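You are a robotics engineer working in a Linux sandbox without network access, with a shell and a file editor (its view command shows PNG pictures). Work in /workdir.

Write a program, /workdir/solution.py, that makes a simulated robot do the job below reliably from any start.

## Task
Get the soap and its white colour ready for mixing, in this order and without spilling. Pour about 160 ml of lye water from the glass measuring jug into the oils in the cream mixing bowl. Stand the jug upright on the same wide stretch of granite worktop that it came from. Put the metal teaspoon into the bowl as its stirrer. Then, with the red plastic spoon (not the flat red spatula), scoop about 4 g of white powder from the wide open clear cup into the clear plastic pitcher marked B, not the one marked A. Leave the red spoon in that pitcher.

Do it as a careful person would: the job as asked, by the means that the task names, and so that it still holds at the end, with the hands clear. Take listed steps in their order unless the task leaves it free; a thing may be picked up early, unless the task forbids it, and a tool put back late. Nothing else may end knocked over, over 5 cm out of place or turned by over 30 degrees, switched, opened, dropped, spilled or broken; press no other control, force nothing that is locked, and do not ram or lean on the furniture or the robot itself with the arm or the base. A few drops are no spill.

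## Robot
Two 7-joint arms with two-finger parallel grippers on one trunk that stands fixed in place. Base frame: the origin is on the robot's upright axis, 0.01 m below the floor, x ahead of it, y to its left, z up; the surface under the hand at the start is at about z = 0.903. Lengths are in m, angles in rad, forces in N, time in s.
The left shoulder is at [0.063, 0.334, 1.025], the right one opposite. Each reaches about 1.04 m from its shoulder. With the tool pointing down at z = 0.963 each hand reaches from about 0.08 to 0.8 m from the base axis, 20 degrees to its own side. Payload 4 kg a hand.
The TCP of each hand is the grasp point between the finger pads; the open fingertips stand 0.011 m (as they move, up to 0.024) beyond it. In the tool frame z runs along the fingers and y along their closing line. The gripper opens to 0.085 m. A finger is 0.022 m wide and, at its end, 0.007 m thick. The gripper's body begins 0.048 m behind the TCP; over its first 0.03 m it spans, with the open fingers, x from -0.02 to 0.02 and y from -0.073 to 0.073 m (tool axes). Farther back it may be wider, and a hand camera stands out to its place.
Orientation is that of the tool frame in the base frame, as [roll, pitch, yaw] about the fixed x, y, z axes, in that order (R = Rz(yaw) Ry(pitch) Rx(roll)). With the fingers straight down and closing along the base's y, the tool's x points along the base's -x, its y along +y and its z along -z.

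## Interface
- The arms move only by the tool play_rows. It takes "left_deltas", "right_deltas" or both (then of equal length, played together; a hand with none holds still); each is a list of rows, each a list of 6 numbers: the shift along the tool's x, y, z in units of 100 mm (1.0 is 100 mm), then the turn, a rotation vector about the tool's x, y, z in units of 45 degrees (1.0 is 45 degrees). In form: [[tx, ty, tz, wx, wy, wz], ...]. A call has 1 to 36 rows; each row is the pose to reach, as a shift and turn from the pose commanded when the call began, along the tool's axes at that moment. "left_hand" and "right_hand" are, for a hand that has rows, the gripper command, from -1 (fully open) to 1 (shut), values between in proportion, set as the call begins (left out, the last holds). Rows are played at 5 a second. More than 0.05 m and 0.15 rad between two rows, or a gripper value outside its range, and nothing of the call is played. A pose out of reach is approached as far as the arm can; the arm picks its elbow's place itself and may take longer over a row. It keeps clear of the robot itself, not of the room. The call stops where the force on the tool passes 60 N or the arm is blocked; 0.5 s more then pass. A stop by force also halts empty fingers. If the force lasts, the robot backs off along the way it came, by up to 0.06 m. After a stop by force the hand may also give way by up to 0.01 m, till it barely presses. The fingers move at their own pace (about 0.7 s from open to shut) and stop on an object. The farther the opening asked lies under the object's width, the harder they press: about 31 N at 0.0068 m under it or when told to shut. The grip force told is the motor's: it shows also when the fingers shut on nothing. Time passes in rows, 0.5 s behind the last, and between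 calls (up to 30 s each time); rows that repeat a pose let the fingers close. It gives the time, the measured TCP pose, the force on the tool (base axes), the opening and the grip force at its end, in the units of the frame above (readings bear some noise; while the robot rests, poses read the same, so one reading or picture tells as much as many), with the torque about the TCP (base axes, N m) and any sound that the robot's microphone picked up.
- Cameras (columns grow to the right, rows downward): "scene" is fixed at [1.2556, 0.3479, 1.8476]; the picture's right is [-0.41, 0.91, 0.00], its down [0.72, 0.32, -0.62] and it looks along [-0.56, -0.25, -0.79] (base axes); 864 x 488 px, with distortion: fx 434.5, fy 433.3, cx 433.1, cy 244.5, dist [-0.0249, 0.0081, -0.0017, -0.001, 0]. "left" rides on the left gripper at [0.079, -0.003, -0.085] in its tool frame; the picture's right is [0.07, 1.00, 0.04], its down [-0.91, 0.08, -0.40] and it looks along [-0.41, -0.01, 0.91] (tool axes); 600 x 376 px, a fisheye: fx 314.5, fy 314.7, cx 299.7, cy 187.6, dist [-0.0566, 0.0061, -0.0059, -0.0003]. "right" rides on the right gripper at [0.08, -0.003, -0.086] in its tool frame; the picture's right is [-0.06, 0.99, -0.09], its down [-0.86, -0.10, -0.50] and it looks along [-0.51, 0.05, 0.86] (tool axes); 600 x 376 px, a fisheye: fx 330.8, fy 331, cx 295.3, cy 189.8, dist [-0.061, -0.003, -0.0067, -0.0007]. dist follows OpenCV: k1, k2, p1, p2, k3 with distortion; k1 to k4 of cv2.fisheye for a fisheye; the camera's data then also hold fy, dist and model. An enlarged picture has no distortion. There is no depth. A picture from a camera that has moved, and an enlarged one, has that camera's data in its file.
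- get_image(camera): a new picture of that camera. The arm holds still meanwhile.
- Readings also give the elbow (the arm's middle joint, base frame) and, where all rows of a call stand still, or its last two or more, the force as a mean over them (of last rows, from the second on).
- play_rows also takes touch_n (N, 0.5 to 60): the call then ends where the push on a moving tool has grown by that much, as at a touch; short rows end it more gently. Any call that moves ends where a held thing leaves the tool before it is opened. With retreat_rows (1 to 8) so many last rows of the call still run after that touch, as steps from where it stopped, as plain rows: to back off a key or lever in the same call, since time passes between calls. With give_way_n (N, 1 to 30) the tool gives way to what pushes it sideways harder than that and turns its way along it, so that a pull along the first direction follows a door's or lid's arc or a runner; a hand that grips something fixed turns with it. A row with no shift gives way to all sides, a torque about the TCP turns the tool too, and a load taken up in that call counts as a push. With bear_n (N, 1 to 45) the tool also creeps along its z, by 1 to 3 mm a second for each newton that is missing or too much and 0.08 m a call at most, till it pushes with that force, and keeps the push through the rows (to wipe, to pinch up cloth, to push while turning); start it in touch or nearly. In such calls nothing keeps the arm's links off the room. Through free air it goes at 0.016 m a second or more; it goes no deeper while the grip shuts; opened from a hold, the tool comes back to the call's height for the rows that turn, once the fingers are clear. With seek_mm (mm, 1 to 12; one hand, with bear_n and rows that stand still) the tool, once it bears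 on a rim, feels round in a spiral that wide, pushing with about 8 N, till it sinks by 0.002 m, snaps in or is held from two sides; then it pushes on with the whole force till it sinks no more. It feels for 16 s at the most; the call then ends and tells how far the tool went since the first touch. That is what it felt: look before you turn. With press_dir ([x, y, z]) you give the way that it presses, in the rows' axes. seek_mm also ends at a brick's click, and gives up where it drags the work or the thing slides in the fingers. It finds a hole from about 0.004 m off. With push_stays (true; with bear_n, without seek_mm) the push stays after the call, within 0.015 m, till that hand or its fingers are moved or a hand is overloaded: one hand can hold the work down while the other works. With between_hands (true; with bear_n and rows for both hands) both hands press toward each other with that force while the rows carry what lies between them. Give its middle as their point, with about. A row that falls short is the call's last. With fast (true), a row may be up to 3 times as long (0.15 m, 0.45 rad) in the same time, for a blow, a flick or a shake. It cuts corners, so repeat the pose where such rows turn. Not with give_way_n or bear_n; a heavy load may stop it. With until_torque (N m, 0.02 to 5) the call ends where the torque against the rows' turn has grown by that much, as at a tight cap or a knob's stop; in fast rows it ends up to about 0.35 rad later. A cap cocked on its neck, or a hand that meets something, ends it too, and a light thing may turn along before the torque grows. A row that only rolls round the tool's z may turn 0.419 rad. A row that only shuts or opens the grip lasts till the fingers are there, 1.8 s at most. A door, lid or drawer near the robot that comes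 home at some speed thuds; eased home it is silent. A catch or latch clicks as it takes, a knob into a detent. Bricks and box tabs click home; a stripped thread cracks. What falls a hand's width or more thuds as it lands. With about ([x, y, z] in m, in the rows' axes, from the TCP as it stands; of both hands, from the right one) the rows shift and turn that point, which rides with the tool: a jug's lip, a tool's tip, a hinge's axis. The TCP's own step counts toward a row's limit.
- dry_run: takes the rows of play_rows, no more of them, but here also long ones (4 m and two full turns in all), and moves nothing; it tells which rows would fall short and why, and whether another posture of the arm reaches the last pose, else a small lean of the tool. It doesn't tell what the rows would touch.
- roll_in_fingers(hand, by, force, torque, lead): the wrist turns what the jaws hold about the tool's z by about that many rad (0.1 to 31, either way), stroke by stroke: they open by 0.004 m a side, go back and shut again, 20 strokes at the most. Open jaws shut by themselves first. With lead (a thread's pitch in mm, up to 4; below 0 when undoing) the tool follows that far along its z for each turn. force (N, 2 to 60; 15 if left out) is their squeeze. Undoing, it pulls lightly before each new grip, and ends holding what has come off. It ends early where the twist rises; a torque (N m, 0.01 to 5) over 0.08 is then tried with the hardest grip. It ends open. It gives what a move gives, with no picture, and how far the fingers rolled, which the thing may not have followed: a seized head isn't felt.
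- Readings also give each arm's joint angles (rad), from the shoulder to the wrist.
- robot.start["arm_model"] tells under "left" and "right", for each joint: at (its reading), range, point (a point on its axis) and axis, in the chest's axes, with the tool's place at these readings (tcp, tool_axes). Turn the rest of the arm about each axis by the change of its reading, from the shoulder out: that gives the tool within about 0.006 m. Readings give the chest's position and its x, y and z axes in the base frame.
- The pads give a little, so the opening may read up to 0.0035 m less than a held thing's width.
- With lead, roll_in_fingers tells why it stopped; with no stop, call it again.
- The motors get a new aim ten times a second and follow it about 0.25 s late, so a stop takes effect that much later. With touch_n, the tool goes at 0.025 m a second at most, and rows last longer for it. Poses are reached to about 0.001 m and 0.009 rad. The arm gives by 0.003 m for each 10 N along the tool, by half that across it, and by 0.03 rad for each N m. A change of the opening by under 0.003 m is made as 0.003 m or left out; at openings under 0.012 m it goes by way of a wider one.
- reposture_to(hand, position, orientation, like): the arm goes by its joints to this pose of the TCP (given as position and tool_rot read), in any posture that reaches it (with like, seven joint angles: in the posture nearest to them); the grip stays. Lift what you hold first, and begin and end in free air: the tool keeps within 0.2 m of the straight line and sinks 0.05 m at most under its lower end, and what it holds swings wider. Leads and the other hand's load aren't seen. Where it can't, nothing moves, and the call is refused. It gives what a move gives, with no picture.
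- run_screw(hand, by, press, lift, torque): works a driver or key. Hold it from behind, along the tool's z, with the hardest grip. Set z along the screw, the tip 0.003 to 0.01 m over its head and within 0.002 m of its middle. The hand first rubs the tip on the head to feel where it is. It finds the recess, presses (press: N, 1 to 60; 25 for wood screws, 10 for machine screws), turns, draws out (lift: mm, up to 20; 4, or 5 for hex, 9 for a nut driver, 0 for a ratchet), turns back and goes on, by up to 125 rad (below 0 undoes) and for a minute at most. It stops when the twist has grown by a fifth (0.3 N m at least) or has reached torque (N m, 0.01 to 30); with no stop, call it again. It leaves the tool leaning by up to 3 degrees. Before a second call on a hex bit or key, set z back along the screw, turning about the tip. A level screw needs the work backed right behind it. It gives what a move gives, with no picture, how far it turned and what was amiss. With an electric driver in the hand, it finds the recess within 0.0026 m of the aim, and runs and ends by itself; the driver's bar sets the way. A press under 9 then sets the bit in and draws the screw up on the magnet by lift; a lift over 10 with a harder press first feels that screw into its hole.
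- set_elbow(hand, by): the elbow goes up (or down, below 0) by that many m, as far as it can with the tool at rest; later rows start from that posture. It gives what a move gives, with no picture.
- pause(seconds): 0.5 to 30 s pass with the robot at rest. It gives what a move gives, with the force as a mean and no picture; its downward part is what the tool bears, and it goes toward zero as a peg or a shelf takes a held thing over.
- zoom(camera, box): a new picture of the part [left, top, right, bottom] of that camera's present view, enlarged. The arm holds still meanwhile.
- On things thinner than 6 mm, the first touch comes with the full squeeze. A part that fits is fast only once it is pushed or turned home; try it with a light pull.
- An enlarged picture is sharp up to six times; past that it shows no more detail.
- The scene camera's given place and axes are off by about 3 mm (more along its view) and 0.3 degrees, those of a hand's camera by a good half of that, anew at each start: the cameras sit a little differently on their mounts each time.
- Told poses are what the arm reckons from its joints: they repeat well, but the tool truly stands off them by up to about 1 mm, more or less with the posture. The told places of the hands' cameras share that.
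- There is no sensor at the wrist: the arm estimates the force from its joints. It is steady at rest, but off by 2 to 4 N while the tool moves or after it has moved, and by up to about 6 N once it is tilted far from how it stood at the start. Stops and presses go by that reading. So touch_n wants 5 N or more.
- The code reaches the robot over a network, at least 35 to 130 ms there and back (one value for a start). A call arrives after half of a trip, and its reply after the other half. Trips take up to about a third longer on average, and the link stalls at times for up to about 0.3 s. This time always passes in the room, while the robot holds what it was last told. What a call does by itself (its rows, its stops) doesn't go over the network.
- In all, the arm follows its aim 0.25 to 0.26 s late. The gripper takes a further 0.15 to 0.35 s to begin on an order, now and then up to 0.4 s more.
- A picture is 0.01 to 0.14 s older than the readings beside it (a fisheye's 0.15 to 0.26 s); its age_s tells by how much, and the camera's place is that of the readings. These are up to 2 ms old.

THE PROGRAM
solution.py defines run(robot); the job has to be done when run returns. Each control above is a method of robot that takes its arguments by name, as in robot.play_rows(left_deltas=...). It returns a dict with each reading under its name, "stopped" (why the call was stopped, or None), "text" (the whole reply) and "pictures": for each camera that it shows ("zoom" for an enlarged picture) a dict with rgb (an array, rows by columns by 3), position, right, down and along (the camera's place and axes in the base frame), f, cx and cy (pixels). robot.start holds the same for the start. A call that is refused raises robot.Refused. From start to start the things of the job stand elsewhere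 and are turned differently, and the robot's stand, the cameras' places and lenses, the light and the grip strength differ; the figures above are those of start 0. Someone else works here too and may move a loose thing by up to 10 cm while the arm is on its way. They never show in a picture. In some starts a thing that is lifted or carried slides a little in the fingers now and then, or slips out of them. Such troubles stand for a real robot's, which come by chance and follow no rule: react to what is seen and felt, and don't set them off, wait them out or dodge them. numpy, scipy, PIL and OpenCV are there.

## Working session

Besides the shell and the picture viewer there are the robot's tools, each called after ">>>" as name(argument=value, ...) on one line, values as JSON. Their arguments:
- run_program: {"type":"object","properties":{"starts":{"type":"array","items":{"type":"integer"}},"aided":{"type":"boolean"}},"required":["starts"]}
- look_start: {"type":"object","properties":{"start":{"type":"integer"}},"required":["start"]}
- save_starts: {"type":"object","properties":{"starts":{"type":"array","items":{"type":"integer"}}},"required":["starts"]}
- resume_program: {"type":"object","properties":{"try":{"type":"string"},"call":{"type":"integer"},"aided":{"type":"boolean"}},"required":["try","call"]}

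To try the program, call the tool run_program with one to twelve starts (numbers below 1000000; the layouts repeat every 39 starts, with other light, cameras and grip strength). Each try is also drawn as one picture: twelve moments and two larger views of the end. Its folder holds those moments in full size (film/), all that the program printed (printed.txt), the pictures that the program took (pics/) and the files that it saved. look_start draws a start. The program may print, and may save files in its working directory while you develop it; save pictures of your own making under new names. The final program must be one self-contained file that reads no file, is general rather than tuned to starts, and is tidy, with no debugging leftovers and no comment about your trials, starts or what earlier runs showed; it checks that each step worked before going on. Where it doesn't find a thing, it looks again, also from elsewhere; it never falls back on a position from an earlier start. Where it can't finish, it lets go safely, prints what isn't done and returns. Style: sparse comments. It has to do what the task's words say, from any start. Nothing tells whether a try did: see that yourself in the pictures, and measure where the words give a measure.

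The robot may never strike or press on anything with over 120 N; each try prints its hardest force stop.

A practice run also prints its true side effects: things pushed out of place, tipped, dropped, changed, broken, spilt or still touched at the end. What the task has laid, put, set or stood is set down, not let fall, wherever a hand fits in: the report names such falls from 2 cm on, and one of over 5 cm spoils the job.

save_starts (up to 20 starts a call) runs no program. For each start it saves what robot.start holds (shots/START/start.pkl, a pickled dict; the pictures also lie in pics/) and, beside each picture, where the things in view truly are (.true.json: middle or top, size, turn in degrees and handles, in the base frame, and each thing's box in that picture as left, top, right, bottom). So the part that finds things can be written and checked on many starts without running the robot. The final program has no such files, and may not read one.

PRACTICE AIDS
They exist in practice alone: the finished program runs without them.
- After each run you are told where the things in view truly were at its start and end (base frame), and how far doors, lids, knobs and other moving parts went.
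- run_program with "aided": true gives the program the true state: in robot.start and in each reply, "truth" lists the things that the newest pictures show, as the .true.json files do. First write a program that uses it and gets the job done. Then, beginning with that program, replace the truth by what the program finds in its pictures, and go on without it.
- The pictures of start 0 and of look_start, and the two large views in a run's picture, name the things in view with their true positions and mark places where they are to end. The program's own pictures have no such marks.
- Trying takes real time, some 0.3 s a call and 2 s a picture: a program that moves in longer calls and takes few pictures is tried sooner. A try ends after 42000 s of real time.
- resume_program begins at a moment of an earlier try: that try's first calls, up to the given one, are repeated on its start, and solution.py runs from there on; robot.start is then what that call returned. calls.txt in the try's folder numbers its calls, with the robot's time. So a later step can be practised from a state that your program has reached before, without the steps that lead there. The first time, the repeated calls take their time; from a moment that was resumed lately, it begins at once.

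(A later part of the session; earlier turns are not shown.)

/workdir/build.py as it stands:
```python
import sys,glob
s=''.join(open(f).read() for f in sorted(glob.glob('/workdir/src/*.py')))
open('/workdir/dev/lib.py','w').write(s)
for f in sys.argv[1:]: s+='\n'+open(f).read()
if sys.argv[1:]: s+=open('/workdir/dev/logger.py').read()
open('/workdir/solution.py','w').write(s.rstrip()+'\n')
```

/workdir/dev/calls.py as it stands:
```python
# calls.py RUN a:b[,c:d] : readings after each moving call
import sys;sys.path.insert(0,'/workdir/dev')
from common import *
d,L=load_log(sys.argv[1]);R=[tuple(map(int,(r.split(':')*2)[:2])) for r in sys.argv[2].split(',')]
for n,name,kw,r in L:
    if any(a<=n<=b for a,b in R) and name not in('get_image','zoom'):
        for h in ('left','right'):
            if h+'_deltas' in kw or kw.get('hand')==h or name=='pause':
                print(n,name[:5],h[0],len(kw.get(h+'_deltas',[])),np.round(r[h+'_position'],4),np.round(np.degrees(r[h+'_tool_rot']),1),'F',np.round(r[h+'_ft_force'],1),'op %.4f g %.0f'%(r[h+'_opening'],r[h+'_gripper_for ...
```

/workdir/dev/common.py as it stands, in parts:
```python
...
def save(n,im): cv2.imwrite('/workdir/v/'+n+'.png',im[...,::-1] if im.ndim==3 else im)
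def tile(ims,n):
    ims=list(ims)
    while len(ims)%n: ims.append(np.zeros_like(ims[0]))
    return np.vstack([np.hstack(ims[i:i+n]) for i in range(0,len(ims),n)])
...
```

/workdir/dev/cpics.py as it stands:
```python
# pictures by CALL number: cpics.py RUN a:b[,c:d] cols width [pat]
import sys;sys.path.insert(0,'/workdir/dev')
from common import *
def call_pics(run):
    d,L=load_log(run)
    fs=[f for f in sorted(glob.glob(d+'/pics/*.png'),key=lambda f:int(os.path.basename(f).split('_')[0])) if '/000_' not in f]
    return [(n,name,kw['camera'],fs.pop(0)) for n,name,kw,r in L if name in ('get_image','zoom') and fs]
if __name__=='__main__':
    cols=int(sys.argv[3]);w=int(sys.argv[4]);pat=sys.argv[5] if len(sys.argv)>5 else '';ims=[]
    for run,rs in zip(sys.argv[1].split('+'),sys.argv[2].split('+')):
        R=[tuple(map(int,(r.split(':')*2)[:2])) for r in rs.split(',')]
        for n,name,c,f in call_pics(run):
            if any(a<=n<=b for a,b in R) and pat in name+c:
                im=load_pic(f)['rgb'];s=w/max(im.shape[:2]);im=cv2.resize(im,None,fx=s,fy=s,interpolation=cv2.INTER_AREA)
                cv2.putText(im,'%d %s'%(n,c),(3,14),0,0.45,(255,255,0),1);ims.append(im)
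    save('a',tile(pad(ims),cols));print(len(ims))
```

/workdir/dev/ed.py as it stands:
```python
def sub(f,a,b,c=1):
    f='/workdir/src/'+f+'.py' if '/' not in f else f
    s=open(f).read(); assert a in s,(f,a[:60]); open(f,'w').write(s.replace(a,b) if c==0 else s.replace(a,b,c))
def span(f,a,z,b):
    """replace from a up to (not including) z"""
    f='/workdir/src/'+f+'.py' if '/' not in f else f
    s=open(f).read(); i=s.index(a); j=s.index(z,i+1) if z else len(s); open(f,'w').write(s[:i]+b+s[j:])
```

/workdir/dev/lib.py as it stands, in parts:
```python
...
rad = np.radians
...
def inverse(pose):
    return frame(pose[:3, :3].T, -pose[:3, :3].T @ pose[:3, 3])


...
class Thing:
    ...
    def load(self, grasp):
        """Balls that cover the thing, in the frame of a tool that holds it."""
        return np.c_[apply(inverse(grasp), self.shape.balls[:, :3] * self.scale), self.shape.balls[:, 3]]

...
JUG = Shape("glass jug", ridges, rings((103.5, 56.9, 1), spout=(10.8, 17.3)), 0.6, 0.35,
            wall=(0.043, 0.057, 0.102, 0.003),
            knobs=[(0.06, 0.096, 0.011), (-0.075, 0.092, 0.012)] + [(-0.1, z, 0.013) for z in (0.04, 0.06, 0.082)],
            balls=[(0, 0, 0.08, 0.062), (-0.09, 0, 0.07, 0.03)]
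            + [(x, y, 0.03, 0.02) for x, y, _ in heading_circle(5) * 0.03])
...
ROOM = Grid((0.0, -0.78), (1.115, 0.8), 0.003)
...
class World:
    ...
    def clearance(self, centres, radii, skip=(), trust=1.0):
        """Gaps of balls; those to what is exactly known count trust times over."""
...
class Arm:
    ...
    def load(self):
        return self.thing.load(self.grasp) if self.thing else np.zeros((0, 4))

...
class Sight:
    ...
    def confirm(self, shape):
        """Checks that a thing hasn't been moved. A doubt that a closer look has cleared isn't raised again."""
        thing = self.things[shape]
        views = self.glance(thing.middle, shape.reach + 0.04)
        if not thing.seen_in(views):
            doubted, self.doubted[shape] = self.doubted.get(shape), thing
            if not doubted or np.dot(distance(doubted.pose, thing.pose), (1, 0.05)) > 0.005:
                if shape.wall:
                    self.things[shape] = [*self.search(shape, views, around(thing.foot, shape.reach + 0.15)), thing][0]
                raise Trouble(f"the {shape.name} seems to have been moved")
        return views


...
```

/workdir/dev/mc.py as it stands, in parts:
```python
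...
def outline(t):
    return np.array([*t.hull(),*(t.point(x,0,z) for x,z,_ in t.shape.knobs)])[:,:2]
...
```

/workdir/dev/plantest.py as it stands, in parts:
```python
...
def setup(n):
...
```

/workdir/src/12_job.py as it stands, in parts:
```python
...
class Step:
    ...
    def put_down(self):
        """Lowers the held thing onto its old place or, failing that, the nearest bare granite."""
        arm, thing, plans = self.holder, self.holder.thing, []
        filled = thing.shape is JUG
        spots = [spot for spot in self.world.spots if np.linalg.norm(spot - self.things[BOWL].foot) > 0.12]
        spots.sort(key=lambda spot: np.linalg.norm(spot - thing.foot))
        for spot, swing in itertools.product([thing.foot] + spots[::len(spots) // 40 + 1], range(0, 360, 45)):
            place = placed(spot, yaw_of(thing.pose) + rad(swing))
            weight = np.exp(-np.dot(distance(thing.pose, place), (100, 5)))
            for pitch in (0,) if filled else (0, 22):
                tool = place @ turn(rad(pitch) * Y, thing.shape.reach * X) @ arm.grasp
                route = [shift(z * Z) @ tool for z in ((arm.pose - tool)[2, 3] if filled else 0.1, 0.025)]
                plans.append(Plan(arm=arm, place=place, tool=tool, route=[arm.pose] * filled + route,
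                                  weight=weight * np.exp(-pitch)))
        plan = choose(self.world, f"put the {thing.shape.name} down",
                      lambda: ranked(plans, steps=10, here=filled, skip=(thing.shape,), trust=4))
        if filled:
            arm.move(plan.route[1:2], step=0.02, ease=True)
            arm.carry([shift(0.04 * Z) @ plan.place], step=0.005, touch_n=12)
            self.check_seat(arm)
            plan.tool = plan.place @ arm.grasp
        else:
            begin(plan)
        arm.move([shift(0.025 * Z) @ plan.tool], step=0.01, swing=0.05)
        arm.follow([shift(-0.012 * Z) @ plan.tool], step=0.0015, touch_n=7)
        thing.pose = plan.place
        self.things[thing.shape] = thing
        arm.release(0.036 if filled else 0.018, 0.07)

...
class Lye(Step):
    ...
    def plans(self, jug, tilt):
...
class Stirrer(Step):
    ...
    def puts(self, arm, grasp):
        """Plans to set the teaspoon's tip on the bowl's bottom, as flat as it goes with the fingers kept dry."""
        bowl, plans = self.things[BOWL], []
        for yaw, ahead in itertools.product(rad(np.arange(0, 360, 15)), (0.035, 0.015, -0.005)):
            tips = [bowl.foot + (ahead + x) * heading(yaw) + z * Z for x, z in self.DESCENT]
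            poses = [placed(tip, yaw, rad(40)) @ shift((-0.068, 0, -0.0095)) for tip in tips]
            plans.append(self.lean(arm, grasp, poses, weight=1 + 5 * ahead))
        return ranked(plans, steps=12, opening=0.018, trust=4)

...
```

```bash
cd /workdir && cp -r src src_042; cat dev/brief.sh; bash dev/brief.sh 042 | cut -c1-420
```

```text
#!/bin/bash
# brief.sh RUNPREFIX : the notable lines of traced runs
for d in /workdir/runs/$1*; do echo "== $(basename $d)"; awk '/search/ {next} /stopped.*force on the tool changed/ {next} /choose/ {split($0,a,"merit "); if (a[2]+0>0.4 && $0 ~ /share 1.0/) next} /in_hand/ {split($0,a,/[][]/); n=split(a[2] " " a[4],b," "); m=0; for(i=1;i<=n;i++){v=b[i]<0?-b[i]:b[i]; if(v>m)m=v}; if(m<4.5) next} {sub(/ \([0-9.]+s\)$/,""); print substr($0,1,150)}' $d/out.txt; done
== 042_start62062
  #77 t94 survey top 0.9179
  #92 t110 lye_in 303
  #120 t152 take right opening 0.0053 z 0.0869
  #161 t214 lye_in 140
Poured about 162 ml.
  #202 t267 seen_in NOT teaspoon
Trouble: the teaspoon seems to have been moved.
  #267 t363 take right opening 0.0073 z 0.0277
  #297 t407 area_in 2179
  #359 t488 take left opening 0.0084 z 0.0254
  #370 t504 take right opening 0.0039 z 0.2530
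  #401 t542 powder_on 4.33
Scooped about 4.3 g.
  #436 t590 area_in 848
== 042_start62610
  #76 t93 survey top 0.8933
  #91 t109 lye_in 277
  #117 t151 take right opening 0.0043 z 0.0840
  #155 t210 lye_in 117
Poured about 161 ml.
  #202 t277 take right opening 0.0068 z 0.0276
   [stopped] 203 play_rows stopped in row 8 (right hand): the held thing left the tool; the commanded pose is now the measured one
Trouble: the right arm was stopped: stopped in row 8 (right hand): the held thing left the tool; the commanded pose is now the measured one.
  #252 t353 take right opening 0.0068 z 0.0274
   [stopped] 253 play_rows stopped in row 10 (right hand): the held thing left the tool; the commanded pose is now the measured one
Trouble: the right arm was stopped: stopped in row 10 (right hand): the held thing left the tool; the commanded pose is now the measured one.
  #309 t433 seen_in NOT teaspoon
Trouble: the teaspoon seems to have been moved.
  #354 t494 choose take the teaspoon: merit 0.40 share 1.0 right
  #363 t508 seen_in NOT teaspoon
Trouble: the teaspoon seems to have been moved.
  #404 t566 seen_in NOT teaspoon
Trouble: the teaspoon seems to have been moved.
  #436 t609 choose take the teaspoon: merit 0.40 share 1.0 right
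  #445 t623 seen_in NOT teaspoon
Trouble: the teaspoon seems to have been moved.
  #486 t680 seen_in NOT teaspoon
  #492 t692 take right opening 0.0065 z 0.0281
  #520 t732 area_in 1601
  #566 t794 choose take the red spoon: merit 0.38 share 1.0 
  #580 t818 take right opening 0.0079 z 0.0250
  #590 t835 in_hand red spoon score 0.87 d [-4.5  0.5 -3. ] mm w [ 1.9  0.  -0.6] deg
  #592 t840 take left opening 0.0040 z 0.2517
  #629 t889 powder_on 2.68
  #670 t941 powder_on 1.07
   [refused] 680 reposture_to it found no way there; nothing moved [ 0.61  0.44 -0.13  1.17 -1.73 -0.59  0.1 ]
   [refused] 681 reposture_to it found no way there; nothing moved [ 1.14  0.47 -0.11  0.96 -2.06 -1.49  0.06]
   [refused] 682 reposture_to it found no way there; nothing moved [ 1.02  0.37  0.    1.57 -2.03 -1.23 -0.29]
  #689 t972 in_hand red spoon score 0.87 d [ 0.2 10.3  0.3] mm w [-1.9 -0.4 10.2] deg
Scooped about 3.8 g.
  #710 t1012 area_in 742
== 042_start63158
  #75 t101 survey top 0.8985
  #90 t117 lye_in 280
  #116 t167 take right opening 0.0060 z 0.0850
  #155 t233 lye_in 113
Poured about 167 ml.
  #185 t282 choose take the teaspoon: merit 0.22 share 1.0 left
  #201 t308 take left opening 0.0064 z 0.0260
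  #227 t357 area_in 1759
  #287 t443 take left opening 0.0080 z 0.0264
  #298 t459 take right opening 0.0040 z 0.2487
  #329 t495 powder_on 4.29
Scooped about 4.3 g.
  #364 t545 area_in 1268
== 042_start63980
  #77 t89 survey top 0.9155
  #92 t114 lye_in 300
  #118 t158 take right opening 0.0044 z 0.0871
  #158 t229 lye_in 138
Poured about 162 ml.
  #201 t287 take left opening 0.0068 z 0.0265
   [refused] 203 reposture_to it found no way there; nothing moved [ 0.66  0.76 -0.    0.46  0.04  1.64 -0.13]
  #228 t324 area_in 1733
  #276 t384 choose take the red spoon: merit 0.28 share 1.0 
  #292 t412 take left opening 0.0092 z 0.0256
  #303 t427 take right opening 0.0040 z 0.2525
  #335 t470 powder_on 2.56
  #370 t517 powder_on 1.51
Scooped about 4.1 g.
  #407 t573 area_in 1344
== 042_start64254
  #78 t107 survey top 0.9099
  #93 t125 lye_in 304
  #119 t171 take right opening 0.0045 z 0.0856
  #158 t238 lye_in 143
Poured about 160 ml.
  #205 t310 take right opening 0.0073 z 0.0272
  #234 t355 area_in 1794
  #295 t449 take right opening 0.0085 z 0.0252
  #306 t466 take left opening 0.0040 z 0.2238
  #338 t501 powder_on 2.93
  #374 t546 powder_on 1.00
Scooped about 3.9 g.
  #408 t597 area_in 2342
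== 042_start64528
  #75 t100 survey top 0.9120
  #91 t125 lye_in 304
  #117 t176 take right opening 0.0044 z 0.0868
  #158 t250 lye_in 136
Poured about 168 ml.
  #203 t323 take left opening 0.0072 z 0.0271
   [refused] 205 reposture_to it found no way there; nothing moved [ 0.64  0.64 -0.    0.75  0.06  1.3  -0.12]
  #230 t369 area_in 2340
  #292 t456 take left opening 0.0080 z 0.0253
  #305 t480 take right opening 0.0040 z 0.2495
  #336 t519 powder_on 2.83
  #372 t564 powder_on 0.45
  #410 t612 powder_on 1.35
  #441 t652 powder_on 0.74
Scooped about 4.0 g.
  #476 t705 area_in 1415
== 042_start65076
  #79 t105 survey top 0.8919
  #94 t123 lye_in 294
  #120 t178 take right opening 0.0044 z 0.0848
  #159 t240 lye_in 148
  #185 t296 take right opening 0.0047 z 0.0847
  #224 t358 lye_in 127
Poured about 167 ml.
  #254 t403 choose take the teaspoon: merit 0.35 share 1.0 left
  #270 t433 take left opening 0.0068 z 0.0270
  #299 t483 area_in 1888
  #348 t553 choose take the red spoon: merit 0.27 share 1.0 
  #363 t581 take left opening 0.0091 z 0.0269
   [stopped] 365 reposture_to stopped (left hand): the held thing left the tool; the commanded pose is now the measured one
Trouble: the left arm did not get through: stopped (left hand): the held thing left the tool; the commanded pose is now the measured one.
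Trouble: the red spoon was not found.
  #477 t716 survey top 0.8913
  #521 t797 choose take the red spoon: merit 0.34 share 1.0 
  #535 t822 take left opening 0.0068 z 0.0260
  #546 t843 in_hand red spoon score 0.82 d [-4.6  1.  -3.8] mm w [ 1.6  0.3 -0.3] deg
  #548 t848 take right opening 0.0040 z 0.2515
  #579 t891 powder_on 4.32
   [refused] 589 reposture_to it found no way there; nothing moved [ 0.86  0.63  0.03  1.15 -1.74 -0.33 -0.02]
Scooped about 4.3 g.
  #618 t957 area_in 3716
== 042_start65350
  #73 t88 survey top 0.9170
  #88 t104 lye_in 309
  #113 t145 take right opening 0.0065 z 0.0868
  #153 t208 lye_in 148
Poured about 161 ml.
  #197 t267 take left opening 0.0073 z 0.0278
  #223 t307 area_in 1310
  #287 t395 take right opening 0.0081 z 0.0260
  #298 t413 take left opening 0.0039 z 0.2530
  #330 t458 powder_on 4.58
Scooped about 4.6 g.
  #365 t510 area_in 740
== 042_start65624
  #79 t98 survey top 0.8867
  #95 t124 lye_in 279
  #121 t169 take right opening 0.0044 z 0.0847
  #130 t180 in_hand glass jug score 0.27 d [ 2.8 -0.1 -4.5] mm w [-0.7 -1.6  0.2] deg
  #132 t185 in_hand glass jug score 0.19 d [ 2.7  2.7 -6.3] mm w [ 0.4 -1.8 -0.4] deg
  #137 t197 in_hand glass jug score 0.27 d [ 2.5 -1.3 -4.6] mm w [-1.2 -1.   0.9] deg
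  #141 t212 in_hand glass jug score 0.33 d [  3.5  -1.8 -10.1] mm w [-1.8 -1.3  1.1] deg
  #160 t246 lye_in 121
Poured about 158 ml.
  #189 t289 choose take the teaspoon: merit 0.32 share 1.0 right
  #205 t316 take right opening 0.0068 z 0.0257
  #232 t357 area_in 2028
  #294 t447 take left opening 0.0080 z 0.0252
  #307 t469 take right opening 0.0040 z 0.2228
  #339 t511 powder_on 3.79
Scooped about 3.8 g.
  #377 t569 area_in 858
== 042_start65898
  #71 t90 survey top 0.8953
  #85 t113 lye_in 285
  #111 t154 take right opening 0.0049 z 0.0851
  #149 t223 lye_in 127
Poured about 158 ml.
  #194 t292 take right opening 0.0064 z 0.0272
   [refused] 196 reposture_to it found no way there; nothing moved [ 0.55  0.58 -0.    0.86  0.2   1.51 -0.8 ]
  #222 t332 area_in 1875
  #282 t406 take left opening 0.0081 z 0.0249
  #295 t427 take right opening 0.0041 z 0.2517
  #326 t463 powder_on 3.54
  #363 t504 powder_on 1.15
  #394 t541 powder_on 0.01
  #426 t579 powder_on 0.40
Scooped about 3.9 g.
  #461 t622 area_in 1014
== 042_start66172
  #75 t93 survey top 0.9084
  #91 t116 lye_in 299
  #117 t158 take right opening 0.0043 z 0.0870
  #127 t168 in_hand glass jug score 0.52 d [-0.8  0.1 -9. ] mm w [-0.7  0.7  0.6] deg
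  #134 t183 in_hand glass jug score 0.58 d [ 2.5  2.  -7.1] mm w [ 0.2 -1.1 -0. ] deg
  #158 t230 lye_in 139
Poured about 160 ml.
  #188 t266 choose take the teaspoon: merit 0.36 share 1.0 left
  #203 t294 take left opening 0.0072 z 0.0270
  #231 t337 area_in 2020
  #291 t421 take left opening 0.0084 z 0.0248
   [stopped] 292 play_rows stopped in row 10 (left hand): the held thing left the tool; the commanded pose is now the measured one
Trouble: the left arm was stopped: stopped in row 10 (left hand): the held thing left the tool; the commanded pose is now the measured one.
  #353 t510 take left opening 0.0084 z 0.0248
  #364 t528 take right opening 0.0041 z 0.2501
  #395 t563 powder_on 5.31
  #410 t589 in_hand red spoon score 0.92 d [ 2.3 -6.3  0.4] mm w [-0.3  0.2 -3.6] deg
  #427 t604 powder_on 3.09
  #464 t648 powder_on 0.96
Scooped about 4.0 g.
  #498 t692 area_in 957
== 042_start66446
  #77 t100 survey top 0.9123
  #91 t114 lye_in 297
  #108 t134 choose pour from the jug: merit 0.18 share 1.0 right
  #118 t153 take right opening 0.0060 z 0.0869
  #139 t188 in_hand glass jug score 0.55 d [-8.6  5.5 -4.3] mm w [2.2 4.4 1.4] deg
  #157 t213 lye_in 132
Poured about 165 ml.
  #201 t278 take left opening 0.0068 z 0.0267
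  #231 t319 area_in 1747
  #292 t400 take left opening 0.0092 z 0.0247
  #303 t415 take right opening 0.0041 z 0.2510
  #335 t449 powder_on 2.04
  #371 t489 powder_on 1.34
   [refused] 381 reposture_to it found no way there; nothing moved [-0.59 -0.84  0.14  1.62 -1.34  1.23  1.36]
  #409 t536 powder_on 0.86
Scooped about 4.2 g.
  #444 t582 area_in 1328
```

```bash
cd /workdir && export OPENBLAS_NUM_THREADS=1; grep -E "teaspoon" runs/042_start62610/out.txt | cut -c1-130; echo; grep -E "teaspoon" runs/042_start62062/out.txt | cut -c1-130; echo; grep -E "mixing|choose" runs/042_start63158/out.txt | cut -c1-130; sed -n '/def seen_in/,/def hull/p' src/07_things.py; python3 dev/cpics.py 042_start62610 190:197,240:247,303:309,357:363,398:404 5 320 zoom
```

```text
  #63 t54 search 13 views: teaspoon 0.2952 0.1112 0.8933 yaw 148.7 s 0.990 score 0.36 next ['0.17', '0.17'] (3.8s)
  #76 t93 search 4 views: teaspoon 0.2950 0.1109 0.8933 yaw 149.4 s 0.990 score 0.40 next ['0.15', '0.15'] (0.3s)
  #184 t244 search 4 views: teaspoon 0.2949 0.1112 0.8933 yaw 148.9 s 0.990 score 0.40 next ['0.15', '0.15'] (0.5s)
  #187 t251 choose take the teaspoon: merit 1.04 share 1.0 right (3.0s)
  #235 t322 search 4 views: teaspoon 0.3033 0.1096 0.8933 yaw 148.9 s 0.990 score 0.37 next ['0.17', '0.16'] (0.5s)
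  #237 t328 choose take the teaspoon: merit 1.04 share 1.0 right (3.0s)
  #284 t396 search 4 views: teaspoon 0.3432 0.0981 0.8933 yaw 131.0 s 0.990 score 0.22 next ['0.19', '0.11'] (0.5s)
  #298 t413 search 4 views: teaspoon 0.3467 0.0958 0.8933 yaw 129.0 s 0.990 score 0.19 next ['0.18', '0.14'] (0.4s)
  #300 t419 choose take the teaspoon: merit 1.04 share 1.0 right (3.0s)
  #309 t433 seen_in NOT teaspoon (0.0s)
Trouble: the teaspoon seems to have been moved.
  #339 t472 search 4 views: teaspoon 0.3913 0.1726 0.8933 yaw 112.7 s 0.990 score 0.22 next ['0.14', '0.14'] (0.4s)
  #352 t489 search 4 views: teaspoon 0.3926 0.1735 0.8933 yaw 116.0 s 0.990 score 0.24 next ['0.17', '0.14'] (0.4s)
  #354 t494 choose take the teaspoon: merit 0.40 share 1.0 right (2.4s)
  #363 t508 seen_in NOT teaspoon (0.0s)
Trouble: the teaspoon seems to have been moved.
  #393 t546 search 4 views: teaspoon 0.3919 0.1735 0.8933 yaw 109.1 s 0.990 score 0.24 next ['0.18', '0.14'] (0.5s)
  #395 t551 choose take the teaspoon: merit 0.42 share 1.0 right (2.9s)
  #404 t566 seen_in NOT teaspoon (0.0s)
Trouble: the teaspoon seems to have been moved.
  #434 t604 search 4 views: teaspoon 0.3929 0.1738 0.8933 yaw 115.9 s 0.990 score 0.24 next ['0.17', '0.14'] (0.4s)
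  #436 t609 choose take the teaspoon: merit 0.40 share 1.0 right (2.3s)
  #445 t623 seen_in NOT teaspoon (0.0s)
Trouble: the teaspoon seems to have been moved.
  #475 t661 search 4 views: teaspoon 0.3928 0.1729 0.8933 yaw 115.6 s 0.990 score 0.25 next ['0.17', '0.13'] (0.4s)
  #477 t666 choose take the teaspoon: merit 0.41 share 1.0 right (2.3s)
  #486 t680 seen_in NOT teaspoon (0.0s)
  #493 t695 choose put the teaspoon into the bowl: merit 1.13 share 1.0 right (0.2s)

  #65 t62 search 13 views: teaspoon 0.4525 0.1964 0.9179 yaw 69.9 s 1.019 score 0.36 next ['0.17', '0.16'] (3.6s)
  #77 t94 search 4 views: teaspoon 0.4522 0.1952 0.9179 yaw 69.4 s 1.019 score 0.35 next ['0.19', '0.14'] (0.3s)
  #190 t245 search 4 views: teaspoon 0.4518 0.1951 0.9179 yaw 69.5 s 1.019 score 0.34 next ['0.19', '0.16'] (0.5s)
  #192 t250 choose take the teaspoon: merit 0.94 share 1.0 right (2.2s)
  #202 t267 seen_in NOT teaspoon (0.0s)
Trouble: the teaspoon seems to have been moved.
  #235 t312 search 4 views: teaspoon 0.5401 0.2327 0.9179 yaw 66.4 s 1.019 score 0.42 next ['0.17', '0.15'] (0.5s)
  #249 t325 search 4 views: teaspoon 0.5397 0.2334 0.9179 yaw 66.8 s 1.019 score 0.39 next ['0.18', '0.17'] (0.4s)
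  #251 t330 choose take the teaspoon: merit 0.90 share 1.0 right (2.0s)
  #268 t365 choose put the teaspoon into the bowl: merit 1.11 share 1.0 right (0.1s)

  #104 t140 search 4 views: mixing bowl 0.7407 -0.0342 0.8985 yaw -0.0 s 0.995 score 0.56 next [] (0.2s)
  #106 t145 choose pour from the jug: merit 0.60 share 1.0 right (6.9s)
  #133 t198 choose put the glass jug down: merit 1.00 share 1.0 right (0.1s)
  #169 t255 search 4 views: mixing bowl 0.7405 -0.0343 0.8985 yaw -0.0 s 0.995 score 0.55 next [] (0.2s)
  #185 t282 choose take the teaspoon: merit 0.22 share 1.0 left (1.4s)
  #202 t311 choose put the teaspoon into the bowl: merit 0.73 share 1.0 left (0.1s)
  #227 t357 search 4 views: mixing bowl 0.7527 -0.0418 0.8985 yaw -0.0 s 0.995 score 0.55 next [] (0.2s)
  #272 t417 choose take the red spoon: merit 0.62 share 1.0  (3.6s)
  #288 t446 choose offer the red spoon: merit 0.93 share 1.0 left (0.1s)
  #290 t451 choose take over the red spoon: merit 0.56 share 1.0 right (0.0s)
  #302 t471 choose scoop: merit 0.69 share 1.0 right (1.0s)
  #304 t477 choose look at the red spoon: merit 0.98 share 1.0 left (0.1s)
  #321 t491 choose look at the red spoon: merit 0.98 share 1.0 left (0.1s)
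  #338 t511 choose leave the red spoon in the pitcher: merit 0.83 share 1.0 right (0.1s)
    def seen_in(self, views):
        """Whether the views show the thing at this place."""
        shape, planes = self.shape, [shift(self.middle)] * len(views)
        stack = Stack(views, shape.feature, Grid(*around((0, 0), shape.reach + 0.05), 0.001), planes)
        seen = shape.fit(stack, np.r_[self.foot[:2], yaw_of(self.pose), self.foot[2], self.scale], False)
        unturned = shape.scores(stack, placed(seen.foot, yaw_of(self.pose))[None], self.scale)[0]
        near = np.linalg.norm(seen.foot - self.foot) < (0.004 if shape.wall else 0.006)
        return near and unturned > max(shape.faint, 0.8 * seen.score)

    def hull(self):
10
```

View /workdir/v/a.png

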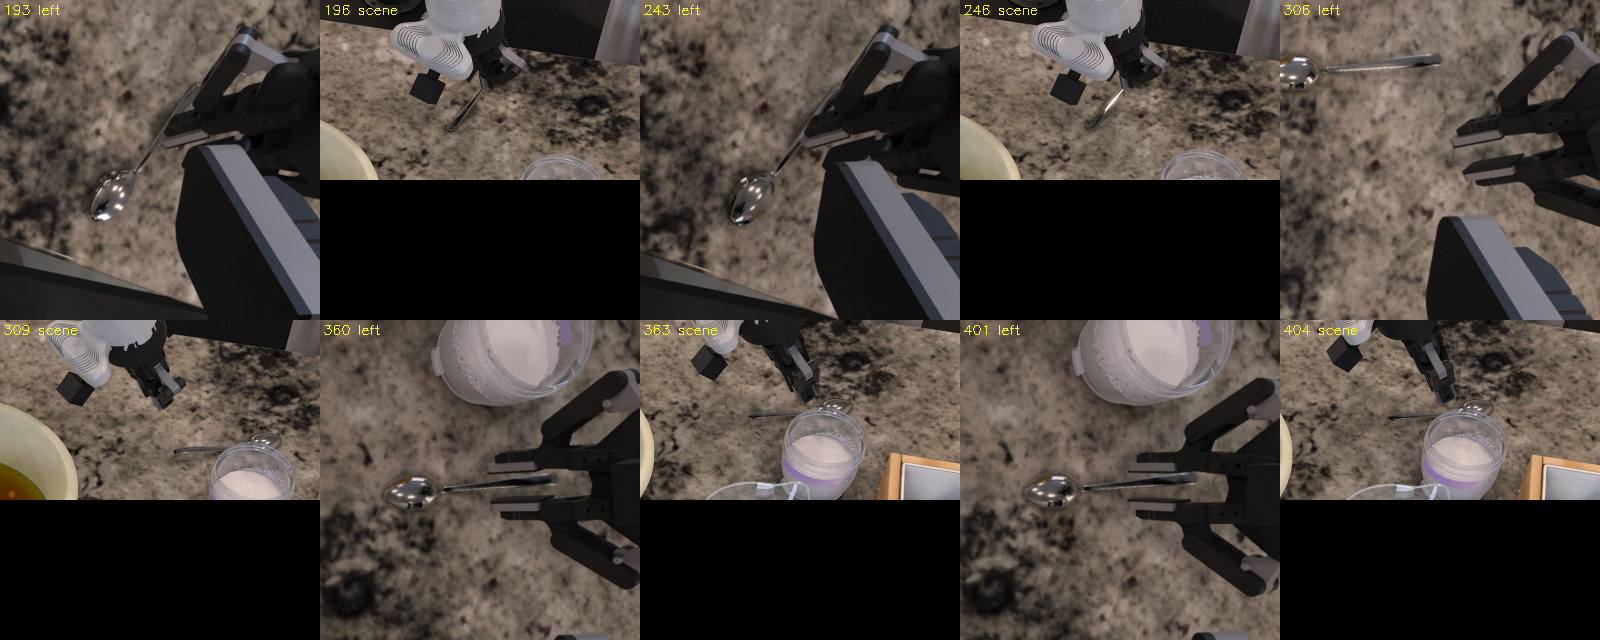

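```bash
cd /workdir && export OPENBLAS_NUM_THREADS=1; python3 dev/calls.py 042_start63158 201:218 | cut -c1-220; ls runs/042_start63158/film; python3 dev/cpics.py 042_start63158 203:227 5 320
```

```text
201 play_ l 6 [0.3594 0.3256 0.9245] [ 180.     4.3 -168.7] F [-1.  -0.6  1.3] op 0.0064 g 83  
202 play_ l 10 [0.359  0.3261 1.0041] [ 180.     4.  -168.7] F [ 0.1  0.2 -1.4] op 0.0064 g 83  
203 repos l 0 [0.5522 0.1223 1.2251] [-145.     7.6  -95.5] F [-1.  -1.   0.9] op 0.0064 g 83  
204 repos l 0 [ 0.767  -0.0495  1.1168] [180.  -35.9 -29.9] F [ 0.7 -0.7  2.4] op 0.0064 g 83  
209 play_ l 17 [ 0.7834 -0.0597  0.9695] [-180.   -36.   -30.1] F [-3.2  0.5  1.5] op 0.0064 g 83  
210 play_ l 14 [ 0.7838 -0.0595  0.9662] [-180.   -35.9  -30. ] F [-0.7  0.   2.7] op 0.0064 g 83 stopped in row 8 ( 
211 play_ l 6 [ 0.7838 -0.0595  0.9662] [-180.   -35.9  -30. ] F [-0.8 -0.5  1.7] op 0.0180 g 0  
212 play_ l 7 [ 0.7437 -0.0354  1.0313] [-180.   -36.2  -30. ] F [ 0.2 -0.1  1.9] op 0.0180 g 0  
213 repos l 0 [0.5643 0.3321 1.2164] [172.8 -28.    0.6] F [-1.1 -2.7  0.4] op 0.0180 g 0  
214 repos l 0 [0.2432 0.3734 1.2712] [157.7 -24.2  24.8] F [1.5 0.  0.5] op 0.0180 g 0  
217 repos r 0 [ 0.5123 -0.3827  1.2736] [156.7  -1.6  35.8] F [-0.2  3.2  2.6] op 0.0848 g 0  
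218 repos r 0 [ 0.6868 -0.0027  1.2354] [125.1   6.   64.9] F [-1.9 -0.1  1.1] op 0.0848 g 0  
00_0s.png
01_39s.png
02_65s.png
03_120s.png
04_170s.png
05_231s.png
06_277s.png
07_357s.png
08_430s.png
09_483s.png
10_500s.png
11_550s.png
12
```

View /workdir/v/a.png

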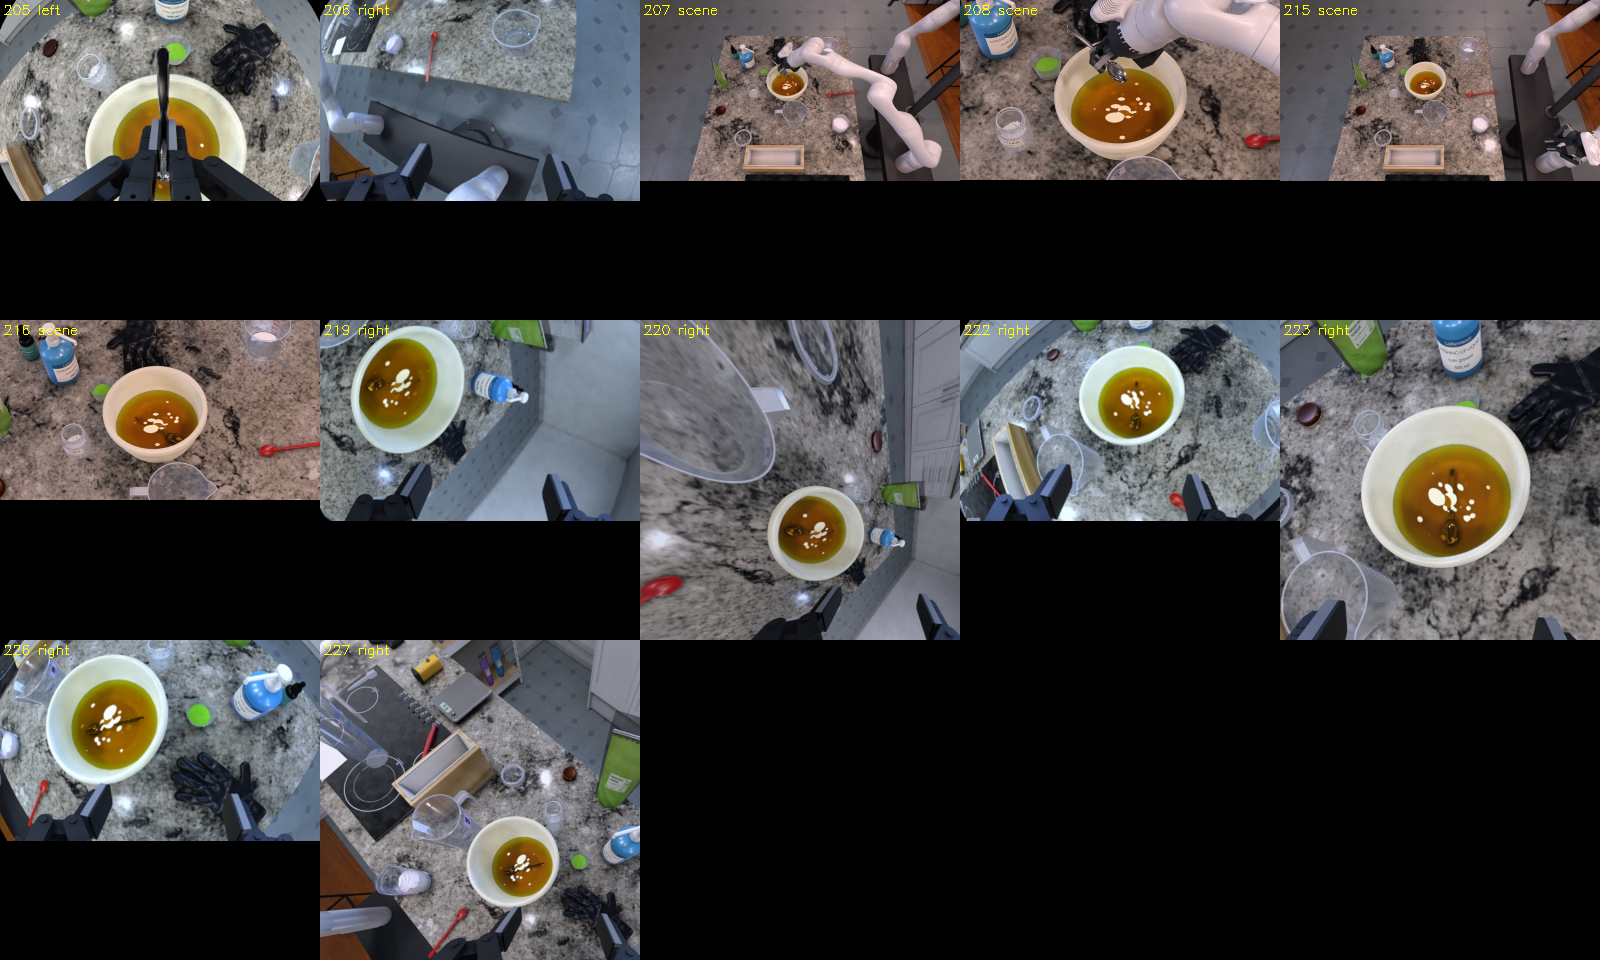

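```bash
cd /workdir && PYTHONPATH=dev:$PYTHONPATH python3 - <<'E'
from ed import *
sub('12_job','(0.035, 0.015, -0.005)','(0.035, 0.024, 0.013)')
sub('12_job','tries=8','tries=12')
sub('11_sight','(1, 0.05)) > 0.005:','(1, 0.05)) > 0.008:')
E
python3 build.py exp/trace.py; export OPENBLAS_NUM_THREADS=1; timeout 570 python3 dev/fakeall.py | cut -c1-160
```

```text
0* pour from ju 0.22|put glass ju 0.01!0.6|take R 0.14 
1* take T 0.22 
2* take T 0.42 
3   
4   
5* take T 0.13|take R 0.42 
6   
7* take R 0.45|scoop 0.49 
8   
9* take T 0.10!0.8 
10   
11*  
12   
13*  
14* take T 0.49|take R 0.25 
15  take R 0.38 
16* pour from ju 0.20|put glass ju 0.17|take R 0.47 
17* take T 0.15|put T into b 0.47 
18  take R 0.09 
19* take T 0.18|take R 0.45|scoop 0.48 !! 63 left slack 0.01 err 0.0 [-0.3025 -0.2584  0.0511  2.5214 -0.287   0.7799 -1.8784]
  !! 64 left slack 0.01 err 0.0 [-0.3031 -0.261   0.0505  2.5187 -0.2856  0.785  -1.8806]
  !! 65 left slack 0.01 err 0.0 [-0.3031 -0.261   0.0505  2.5187 -0.2856  0.785  -1.8806]
  !! 66 left slack 0.01 err 0.0 [-0.3031 -0.261   0.0505  2.5187 -0.2856  0.785  -1.8806]
  !! 67 left slack 0.01 err 0.0 [-0.3031 -0.261   0.0505  2.5187 -0.2856  0.785  -1.8806]
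  !! 68 left slack 0.02 err 0.0 [-0.3253 -0.4035  0.0262  2.2772 -0.2219  1.1571 -1.9978]
20* take R 0.28 
21   
22   
23  take T 0.48|leave R in p 0.34 
24* take T 0.35|take R 0.30 
25   
26  take T 0.29|take R 0.46 !! 61 left slack 0.04 err 0.0 [ 0.4554 -0.0682  0.0475  2.4942 -0.2118  0.5041 -2.5192]
  !! 62 left slack 0.04 err 0.0 [ 0.455  -0.0712  0.047   2.4919 -0.2095  0.5092 -2.5218]
  !! 63 left slack 0.04 err 0.0 [ 0.455  -0.0712  0.047   2.4919 -0.2095  0.5092 -2.5218]
  !! 64 left slack 0.04 err 0.0 [ 0.455  -0.0712  0.047   2.4919 -0.2095  0.5092 -2.5218]
  !! 65 left slack 0.04 err 0.0 [ 0.455  -0.0712  0.047   2.4919 -0.2095  0.5092 -2.5218]
  !! 66 left slack 0.05 err 0.0 [ 0.4358 -0.2511  0.0232  2.2765 -0.1255  0.8985 -2.6316]
27   
28  take T 0.40 
29  pour from ju 0.31|take R 0.47 
30   
31  leave R in p 0.33 
32   
33  take R 0.24 
34   
35   
36   
37   
38  take R 0.19|scoop 0.23 
```

```bash
cd /workdir && export OPENBLAS_NUM_THREADS=1; timeout 570 python3 dev/fakeall.py $(cd runs; ls -d 042_* 034_*) | cut -c1-160; python3 dev/calls.py 042_start62610 198:204 | cut -c1-200;  python3 dev/calls.py 042_start62610 248:254 | cut -c1-200; python3 dev/calls.py 042_start66172 287:293 | cut -c1-200; python3 dev/calls.py 042_start65076 359:367 | cut -c1-200; grep "red spoon" runs/042_start65076/out.txt | grep search | cut -c1-140
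```

```text
034_start39001* take T 0.17 
034_start40445* take T 0.39 
034_start41889   
034_start43333  take T 0.03 
034_start44778   
034_start46222*  
034_start47666  take T 0.48 
034_start49111   
034_start50555* pour from ju 0.47 
034_start51999   
034_start53444* take R 0.25 
034_start54892* take T 0.13|take R 0.45|scoop 0.48 !! 63 left slack 0.01 err 0.0 [-0.2546 -0.2534  0.0518  2.5173 -0.2799  0.7644 -1.9457]
  !! 64 left slack 0.02 err 0.0 [-0.2552 -0.2559  0.0512  2.5146 -0.2785  0.7695 -1.9478]
  !! 65 left slack 0.02 err 0.0 [-0.2552 -0.2559  0.0512  2.5146 -0.2785  0.7695 -1.9478]
  !! 66 left slack 0.02 err 0.0 [-0.2552 -0.2559  0.0512  2.5146 -0.2785  0.7695 -1.9478]
  !! 67 left slack 0.02 err 0.0 [-0.2552 -0.2559  0.0512  2.5146 -0.2785  0.7695 -1.9478]
  !! 68 left slack 0.02 err 0.0 [-0.2779 -0.3982  0.0264  2.2738 -0.2146  1.1414 -2.0627]
042_start62062*  
042_start62610  take R 0.38 
042_start63158* take T 0.08|put T into b 0.47 
042_start63980* take T 0.43|take R 0.28 
042_start64254   
042_start64528   
042_start65076* take T 0.32|take R 0.33 
042_start65350  take T 0.38 
042_start65624  pour from ju 0.20|put glass ju 0.01!0.6|take T 0.23|take R 0.38 !! 60 left slack 0.03 err 0.0 [ 0.451  -0.0713  0.0483  2.4982 -0.2113  0.5031 -
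  !! 61 left slack 0.03 err 0.0 [ 0.4506 -0.0743  0.0478  2.4959 -0.2091  0.5082 -2.523 ]
  !! 62 left slack 0.03 err 0.0 [ 0.4506 -0.0743  0.0478  2.4959 -0.2091  0.5082 -2.523 ]
  !! 63 left slack 0.03 err 0.0 [ 0.4506 -0.0743  0.0478  2.4959 -0.2091  0.5082 -2.523 ]
  !! 64 left slack 0.03 err 0.0 [ 0.4506 -0.0743  0.0478  2.4959 -0.2091  0.5082 -2.523 ]
  !! 65 left slack 0.04 err 0.0 [ 0.4308 -0.2549  0.0234  2.2799 -0.125   0.8988 -2.6329]
042_start65898   
042_start66172  take T 0.27 
042_start66446  pour from ju 0.17|take T 0.17!0.8|take R 0.46 
198 play_ r 16 [0.3111 0.1016 0.9198] [179.8  23.9 -31.1] F [-1.  -2.3  1.9] op 0.0180 g 0 stopped in row 13  
199 play_ r 1 [0.3114 0.1016 0.9208] [179.8  23.9 -31.1] F [-0.7 -2.2  0.7] op 0.0180 g 0  
200 play_ r 6 [0.3114 0.1016 0.9209] [179.8  23.9 -31.1] F [-0.7 -2.1  1. ] op 0.0068 g 56  
201 play_ r 6 [0.3114 0.1016 0.9209] [179.8  23.9 -31.1] F [-0.7 -2.2  0.8] op 0.0140 g 0  
202 play_ r 6 [0.3114 0.1016 0.9209] [179.8  23.8 -31.1] F [-0.5 -2.   0.9] op 0.0068 g 56  
203 play_ r 10 [0.3112 0.101  0.9843] [-179.6   24.1  -31. ] F [-0.1 -2.3 -0.7] op 0.0000 g 46 stopped in row 8 ( 
204 play_ r 6 [0.3112 0.101  0.9841] [-179.6   24.1  -31. ] F [-0.1 -2.3 -0.7] op 0.0281 g 0  
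248 play_ r 16 [0.3197 0.0998 0.9197] [180.   23.9 -31.1] F [ 0.3 -1.9 -0.4] op 0.0180 g 0 stopped in row 14  
249 play_ r 1 [0.3199 0.0999 0.9208] [180.   23.9 -31.1] F [ 0.3 -1.3 -1.3] op 0.0180 g 0  
250 play_ r 6 [0.3199 0.1006 0.9207] [179.9  24.2 -31.1] F [ 0.9 -1.3 -0.5] op 0.0068 g 56  
251 play_ r 6 [0.3199 0.1005 0.9207] [179.9  24.2 -31.1] F [ 0.8 -1.1 -0.4] op 0.0140 g 0  
252 play_ r 6 [0.3199 0.1006 0.9207] [179.9  24.2 -31.1] F [ 1.  -1.2 -0.5] op 0.0068 g 56  
253 play_ r 10 [0.3191 0.0994 1.0007] [179.9  24.1 -31.1] F [ 0.4 -3.  -0.8] op 0.0000 g 46 stopped in row 10  
254 play_ r 6 [0.3191 0.0994 1.0008] [179.9  24.1 -31.1] F [ 0.5 -2.9 -0.8] op 0.0281 g 0  
287 play_ l 16 [ 0.331  -0.1401  0.9322] [180.    0.  -98.2] F [ 0.7 -1.2  0.7] op 0.0177 g 0 stopped in row 15  
288 play_ l 1 [ 0.3307 -0.1402  0.9331] [180.   -0.1 -98.2] F [ 0.2 -1.5 -0.7] op 0.0177 g 0  
289 play_ l 6 [ 0.3307 -0.1401  0.9332] [180.   -0.1 -98.2] F [ 0.4 -1.5 -0.6] op 0.0084 g 36  
290 play_ l 6 [ 0.3307 -0.1402  0.9332] [180.   -0.1 -98.2] F [ 0.2 -1.4 -0.9] op 0.0139 g 0  
291 play_ l 6 [ 0.3307 -0.1402  0.9332] [180.   -0.1 -98.2] F [ 0.1 -1.5 -0.7] op 0.0084 g 36  
292 play_ l 10 [ 0.331  -0.1404  1.0118] [179.9   0.2 -98.2] F [ 0.6 -0.6  0.4] op 0.0000 g 29 stopped in row 10  
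293 play_ l 6 [ 0.331  -0.1404  1.0117] [179.9   0.2 -98.2] F [ 0.8 -0.8  0. ] op 0.0281 g 0  
359 play_ l 16 [0.4373 0.0119 0.9177] [ 179.8   -9.8 -165.2] F [0.1 1.1 2.2] op 0.0181 g 0 stopped in row 14  
360 play_ l 1 [0.4373 0.0118 0.9185] [ 179.8   -9.8 -165.2] F [-0.9  0.3  1.1] op 0.0181 g 0  
361 play_ l 6 [0.4371 0.0115 0.9188] [-179.9   -9.9 -165.3] F [-1.1  0.2  3.4] op 0.0091 g 31  
362 play_ l 6 [0.4371 0.0115 0.9188] [-179.9   -9.9 -165.3] F [-0.7  0.1  2.5] op 0.0141 g 0  
363 play_ l 6 [0.4371 0.0115 0.9188] [-179.9   -9.9 -165.3] F [-0.7  0.2  2.4] op 0.0091 g 31  
364 play_ l 10 [0.4374 0.0118 0.9989] [ 180.   -10.2 -165.3] F [-0.4  0.3  0.1] op 0.0091 g 30  
365 repos l 0 [0.4451 0.2731 1.1196] [-174.8    6.1  -99.4] F [ 0.4 -0.4  1.5] op 0.0000 g 25 stopped (left hand 
366 play_ l 6 [0.4448 0.2732 1.1199] [-174.8    6.1  -99.4] F [ 1.4 -0.5  1.6] op 0.0279 g 0  
367 repos l 0 [0.3487 0.3616 1.2053] [-179.6  -14.3  -39.3] F [ 1.5 -1.4  1.8] op 0.0279 g 0  
  #67 t71 search 13 views: red spoon 0.4085 0.0046 0.8919 yaw -165.4 s 0.992 score 0.65 next [] (2.5s)
  #345 t545 search 4 views: red spoon 0.4088 0.0044 0.8919 yaw -165.4 s 0.992 score 0.77 next [] (0.4s)
  #411 t655 search 4 views: no red spoon (0.4s)
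  #477 t716 search 13 views: red spoon 0.4566 0.2936 0.8913 yaw -97.6 s 0.990 score 0.69 next [] (3.0s)
  #519 t792 search 4 views: red spoon 0.4571 0.2934 0.8913 yaw -97.5 s 0.990 score 0.75 next [] (0.4s)
```

```bash
cd /workdir && PYTHONPATH=dev:$PYTHONPATH python3 - <<'E'
from ed import *
sub('12_job','''        for yaw, ahead in itertools.product(rad(np.arange(0, 360, 15)), (0.035, 0.024, 0.013)):
''','''        # With the tip short of the middle the handle grazes the wall, so that is the last choice.
        places = [(0.035, 1.2), (0.024, 1.1), (0.013, 1), (-0.002, 0.15)]
        for yaw, (ahead, weight) in itertools.product(rad(np.arange(0, 360, 15)), places):
''')
sub('12_job','weight=1 + 5 * ahead','weight=weight')
E
sed -n '/def puts/,/def fetches/p' src/12_job.py | head -14; python3 build.py exp/trace.py; export OPENBLAS_NUM_THREADS=1; python3 dev/fakeall.py 9 17 042_start66446 042_start63158 034_start43333 | cut -c1-160; cat > /tmp/m2.py <<'E'
import sys;sys.path.insert(0,'/workdir/dev')
from mc import *
ims=[]
for n in (0,16,7):
    S,note=plantest.setup(n);W=S.world;jug=W.things[JUG];st=jug.load(inverse(jug.pose))
    print(n,np.round(W.clearance(st[:,:3],st[:,3],skip=(JUG,)),3))
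    im=np.ascontiguousarray(cv2.applyColorMap(np.uint8(W.heights/0.26*255),cv2.COLORMAP_TURBO)[...,::-1])
    for t in W.things.values():
        cv2.polylines(im,[cv2.convexHull(np.int32((outline(t)[:, ::-1] - ROOM.low[::-1]) / ROOM.cell))],True,(255,255,255),1)
    p=Lye(S).plans(jug,58)[0];print(p.merit,p.weight)
    cv2.polylines(im,[np.int32((np.array(p.way)[:,1::-1,3]-ROOM.low[::-1])/ROOM.cell)],False,(255,255,0),1)
    ims.append(up(im))
save('a',tile(ims,3))
E
python3 /tmp/m2.py
```

```text
    def puts(self, arm, grasp):
        """Plans to set the teaspoon's tip on the bowl's bottom, as flat as it goes with the fingers kept dry."""
        bowl, plans = self.things[BOWL], []
        # With the tip short of the middle the handle grazes the wall, so that is the last choice.
        places = [(0.035, 1.2), (0.024, 1.1), (0.013, 1), (-0.002, 0.15)]
        for yaw, (ahead, weight) in itertools.product(rad(np.arange(0, 360, 15)), places):
            tips = [bowl.foot + (ahead + x) * heading(yaw) + z * Z for x, z in self.DESCENT]
            poses = [placed(tip, yaw, rad(40)) @ shift((-0.068, 0, -0.0095)) for tip in tips]
            plans.append(self.lean(arm, grasp, poses, weight=weight))
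        return ranked(plans, steps=12, opening=0.018, trust=4)

    def fetches(self, spoon):
9* take T 0.01|put T into b 0.10 
17* take T 0.14|put T into b 0.44 
042_start66446  pour from ju 0.17|take T 0.00|put T into b 0.14|take R 0.46 
042_start63158* take T 0.07|put T into b 0.44 
034_start43333  take T 0.03|put T into b 0.49 
0 [ 0.009 -0.034  0.01   0.01   0.01   0.01   0.01 ]
0.2202989949809855 0.9266961714162382
16 [0.018 0.04  0.01  0.01  0.01  0.01  0.01 ]
0.20096283727834321 0.8717182999784168
7 [0.018 0.04  0.01  0.01  0.01  0.01  0.01 ]
0.5307854005680397 0.8717182999784168
```

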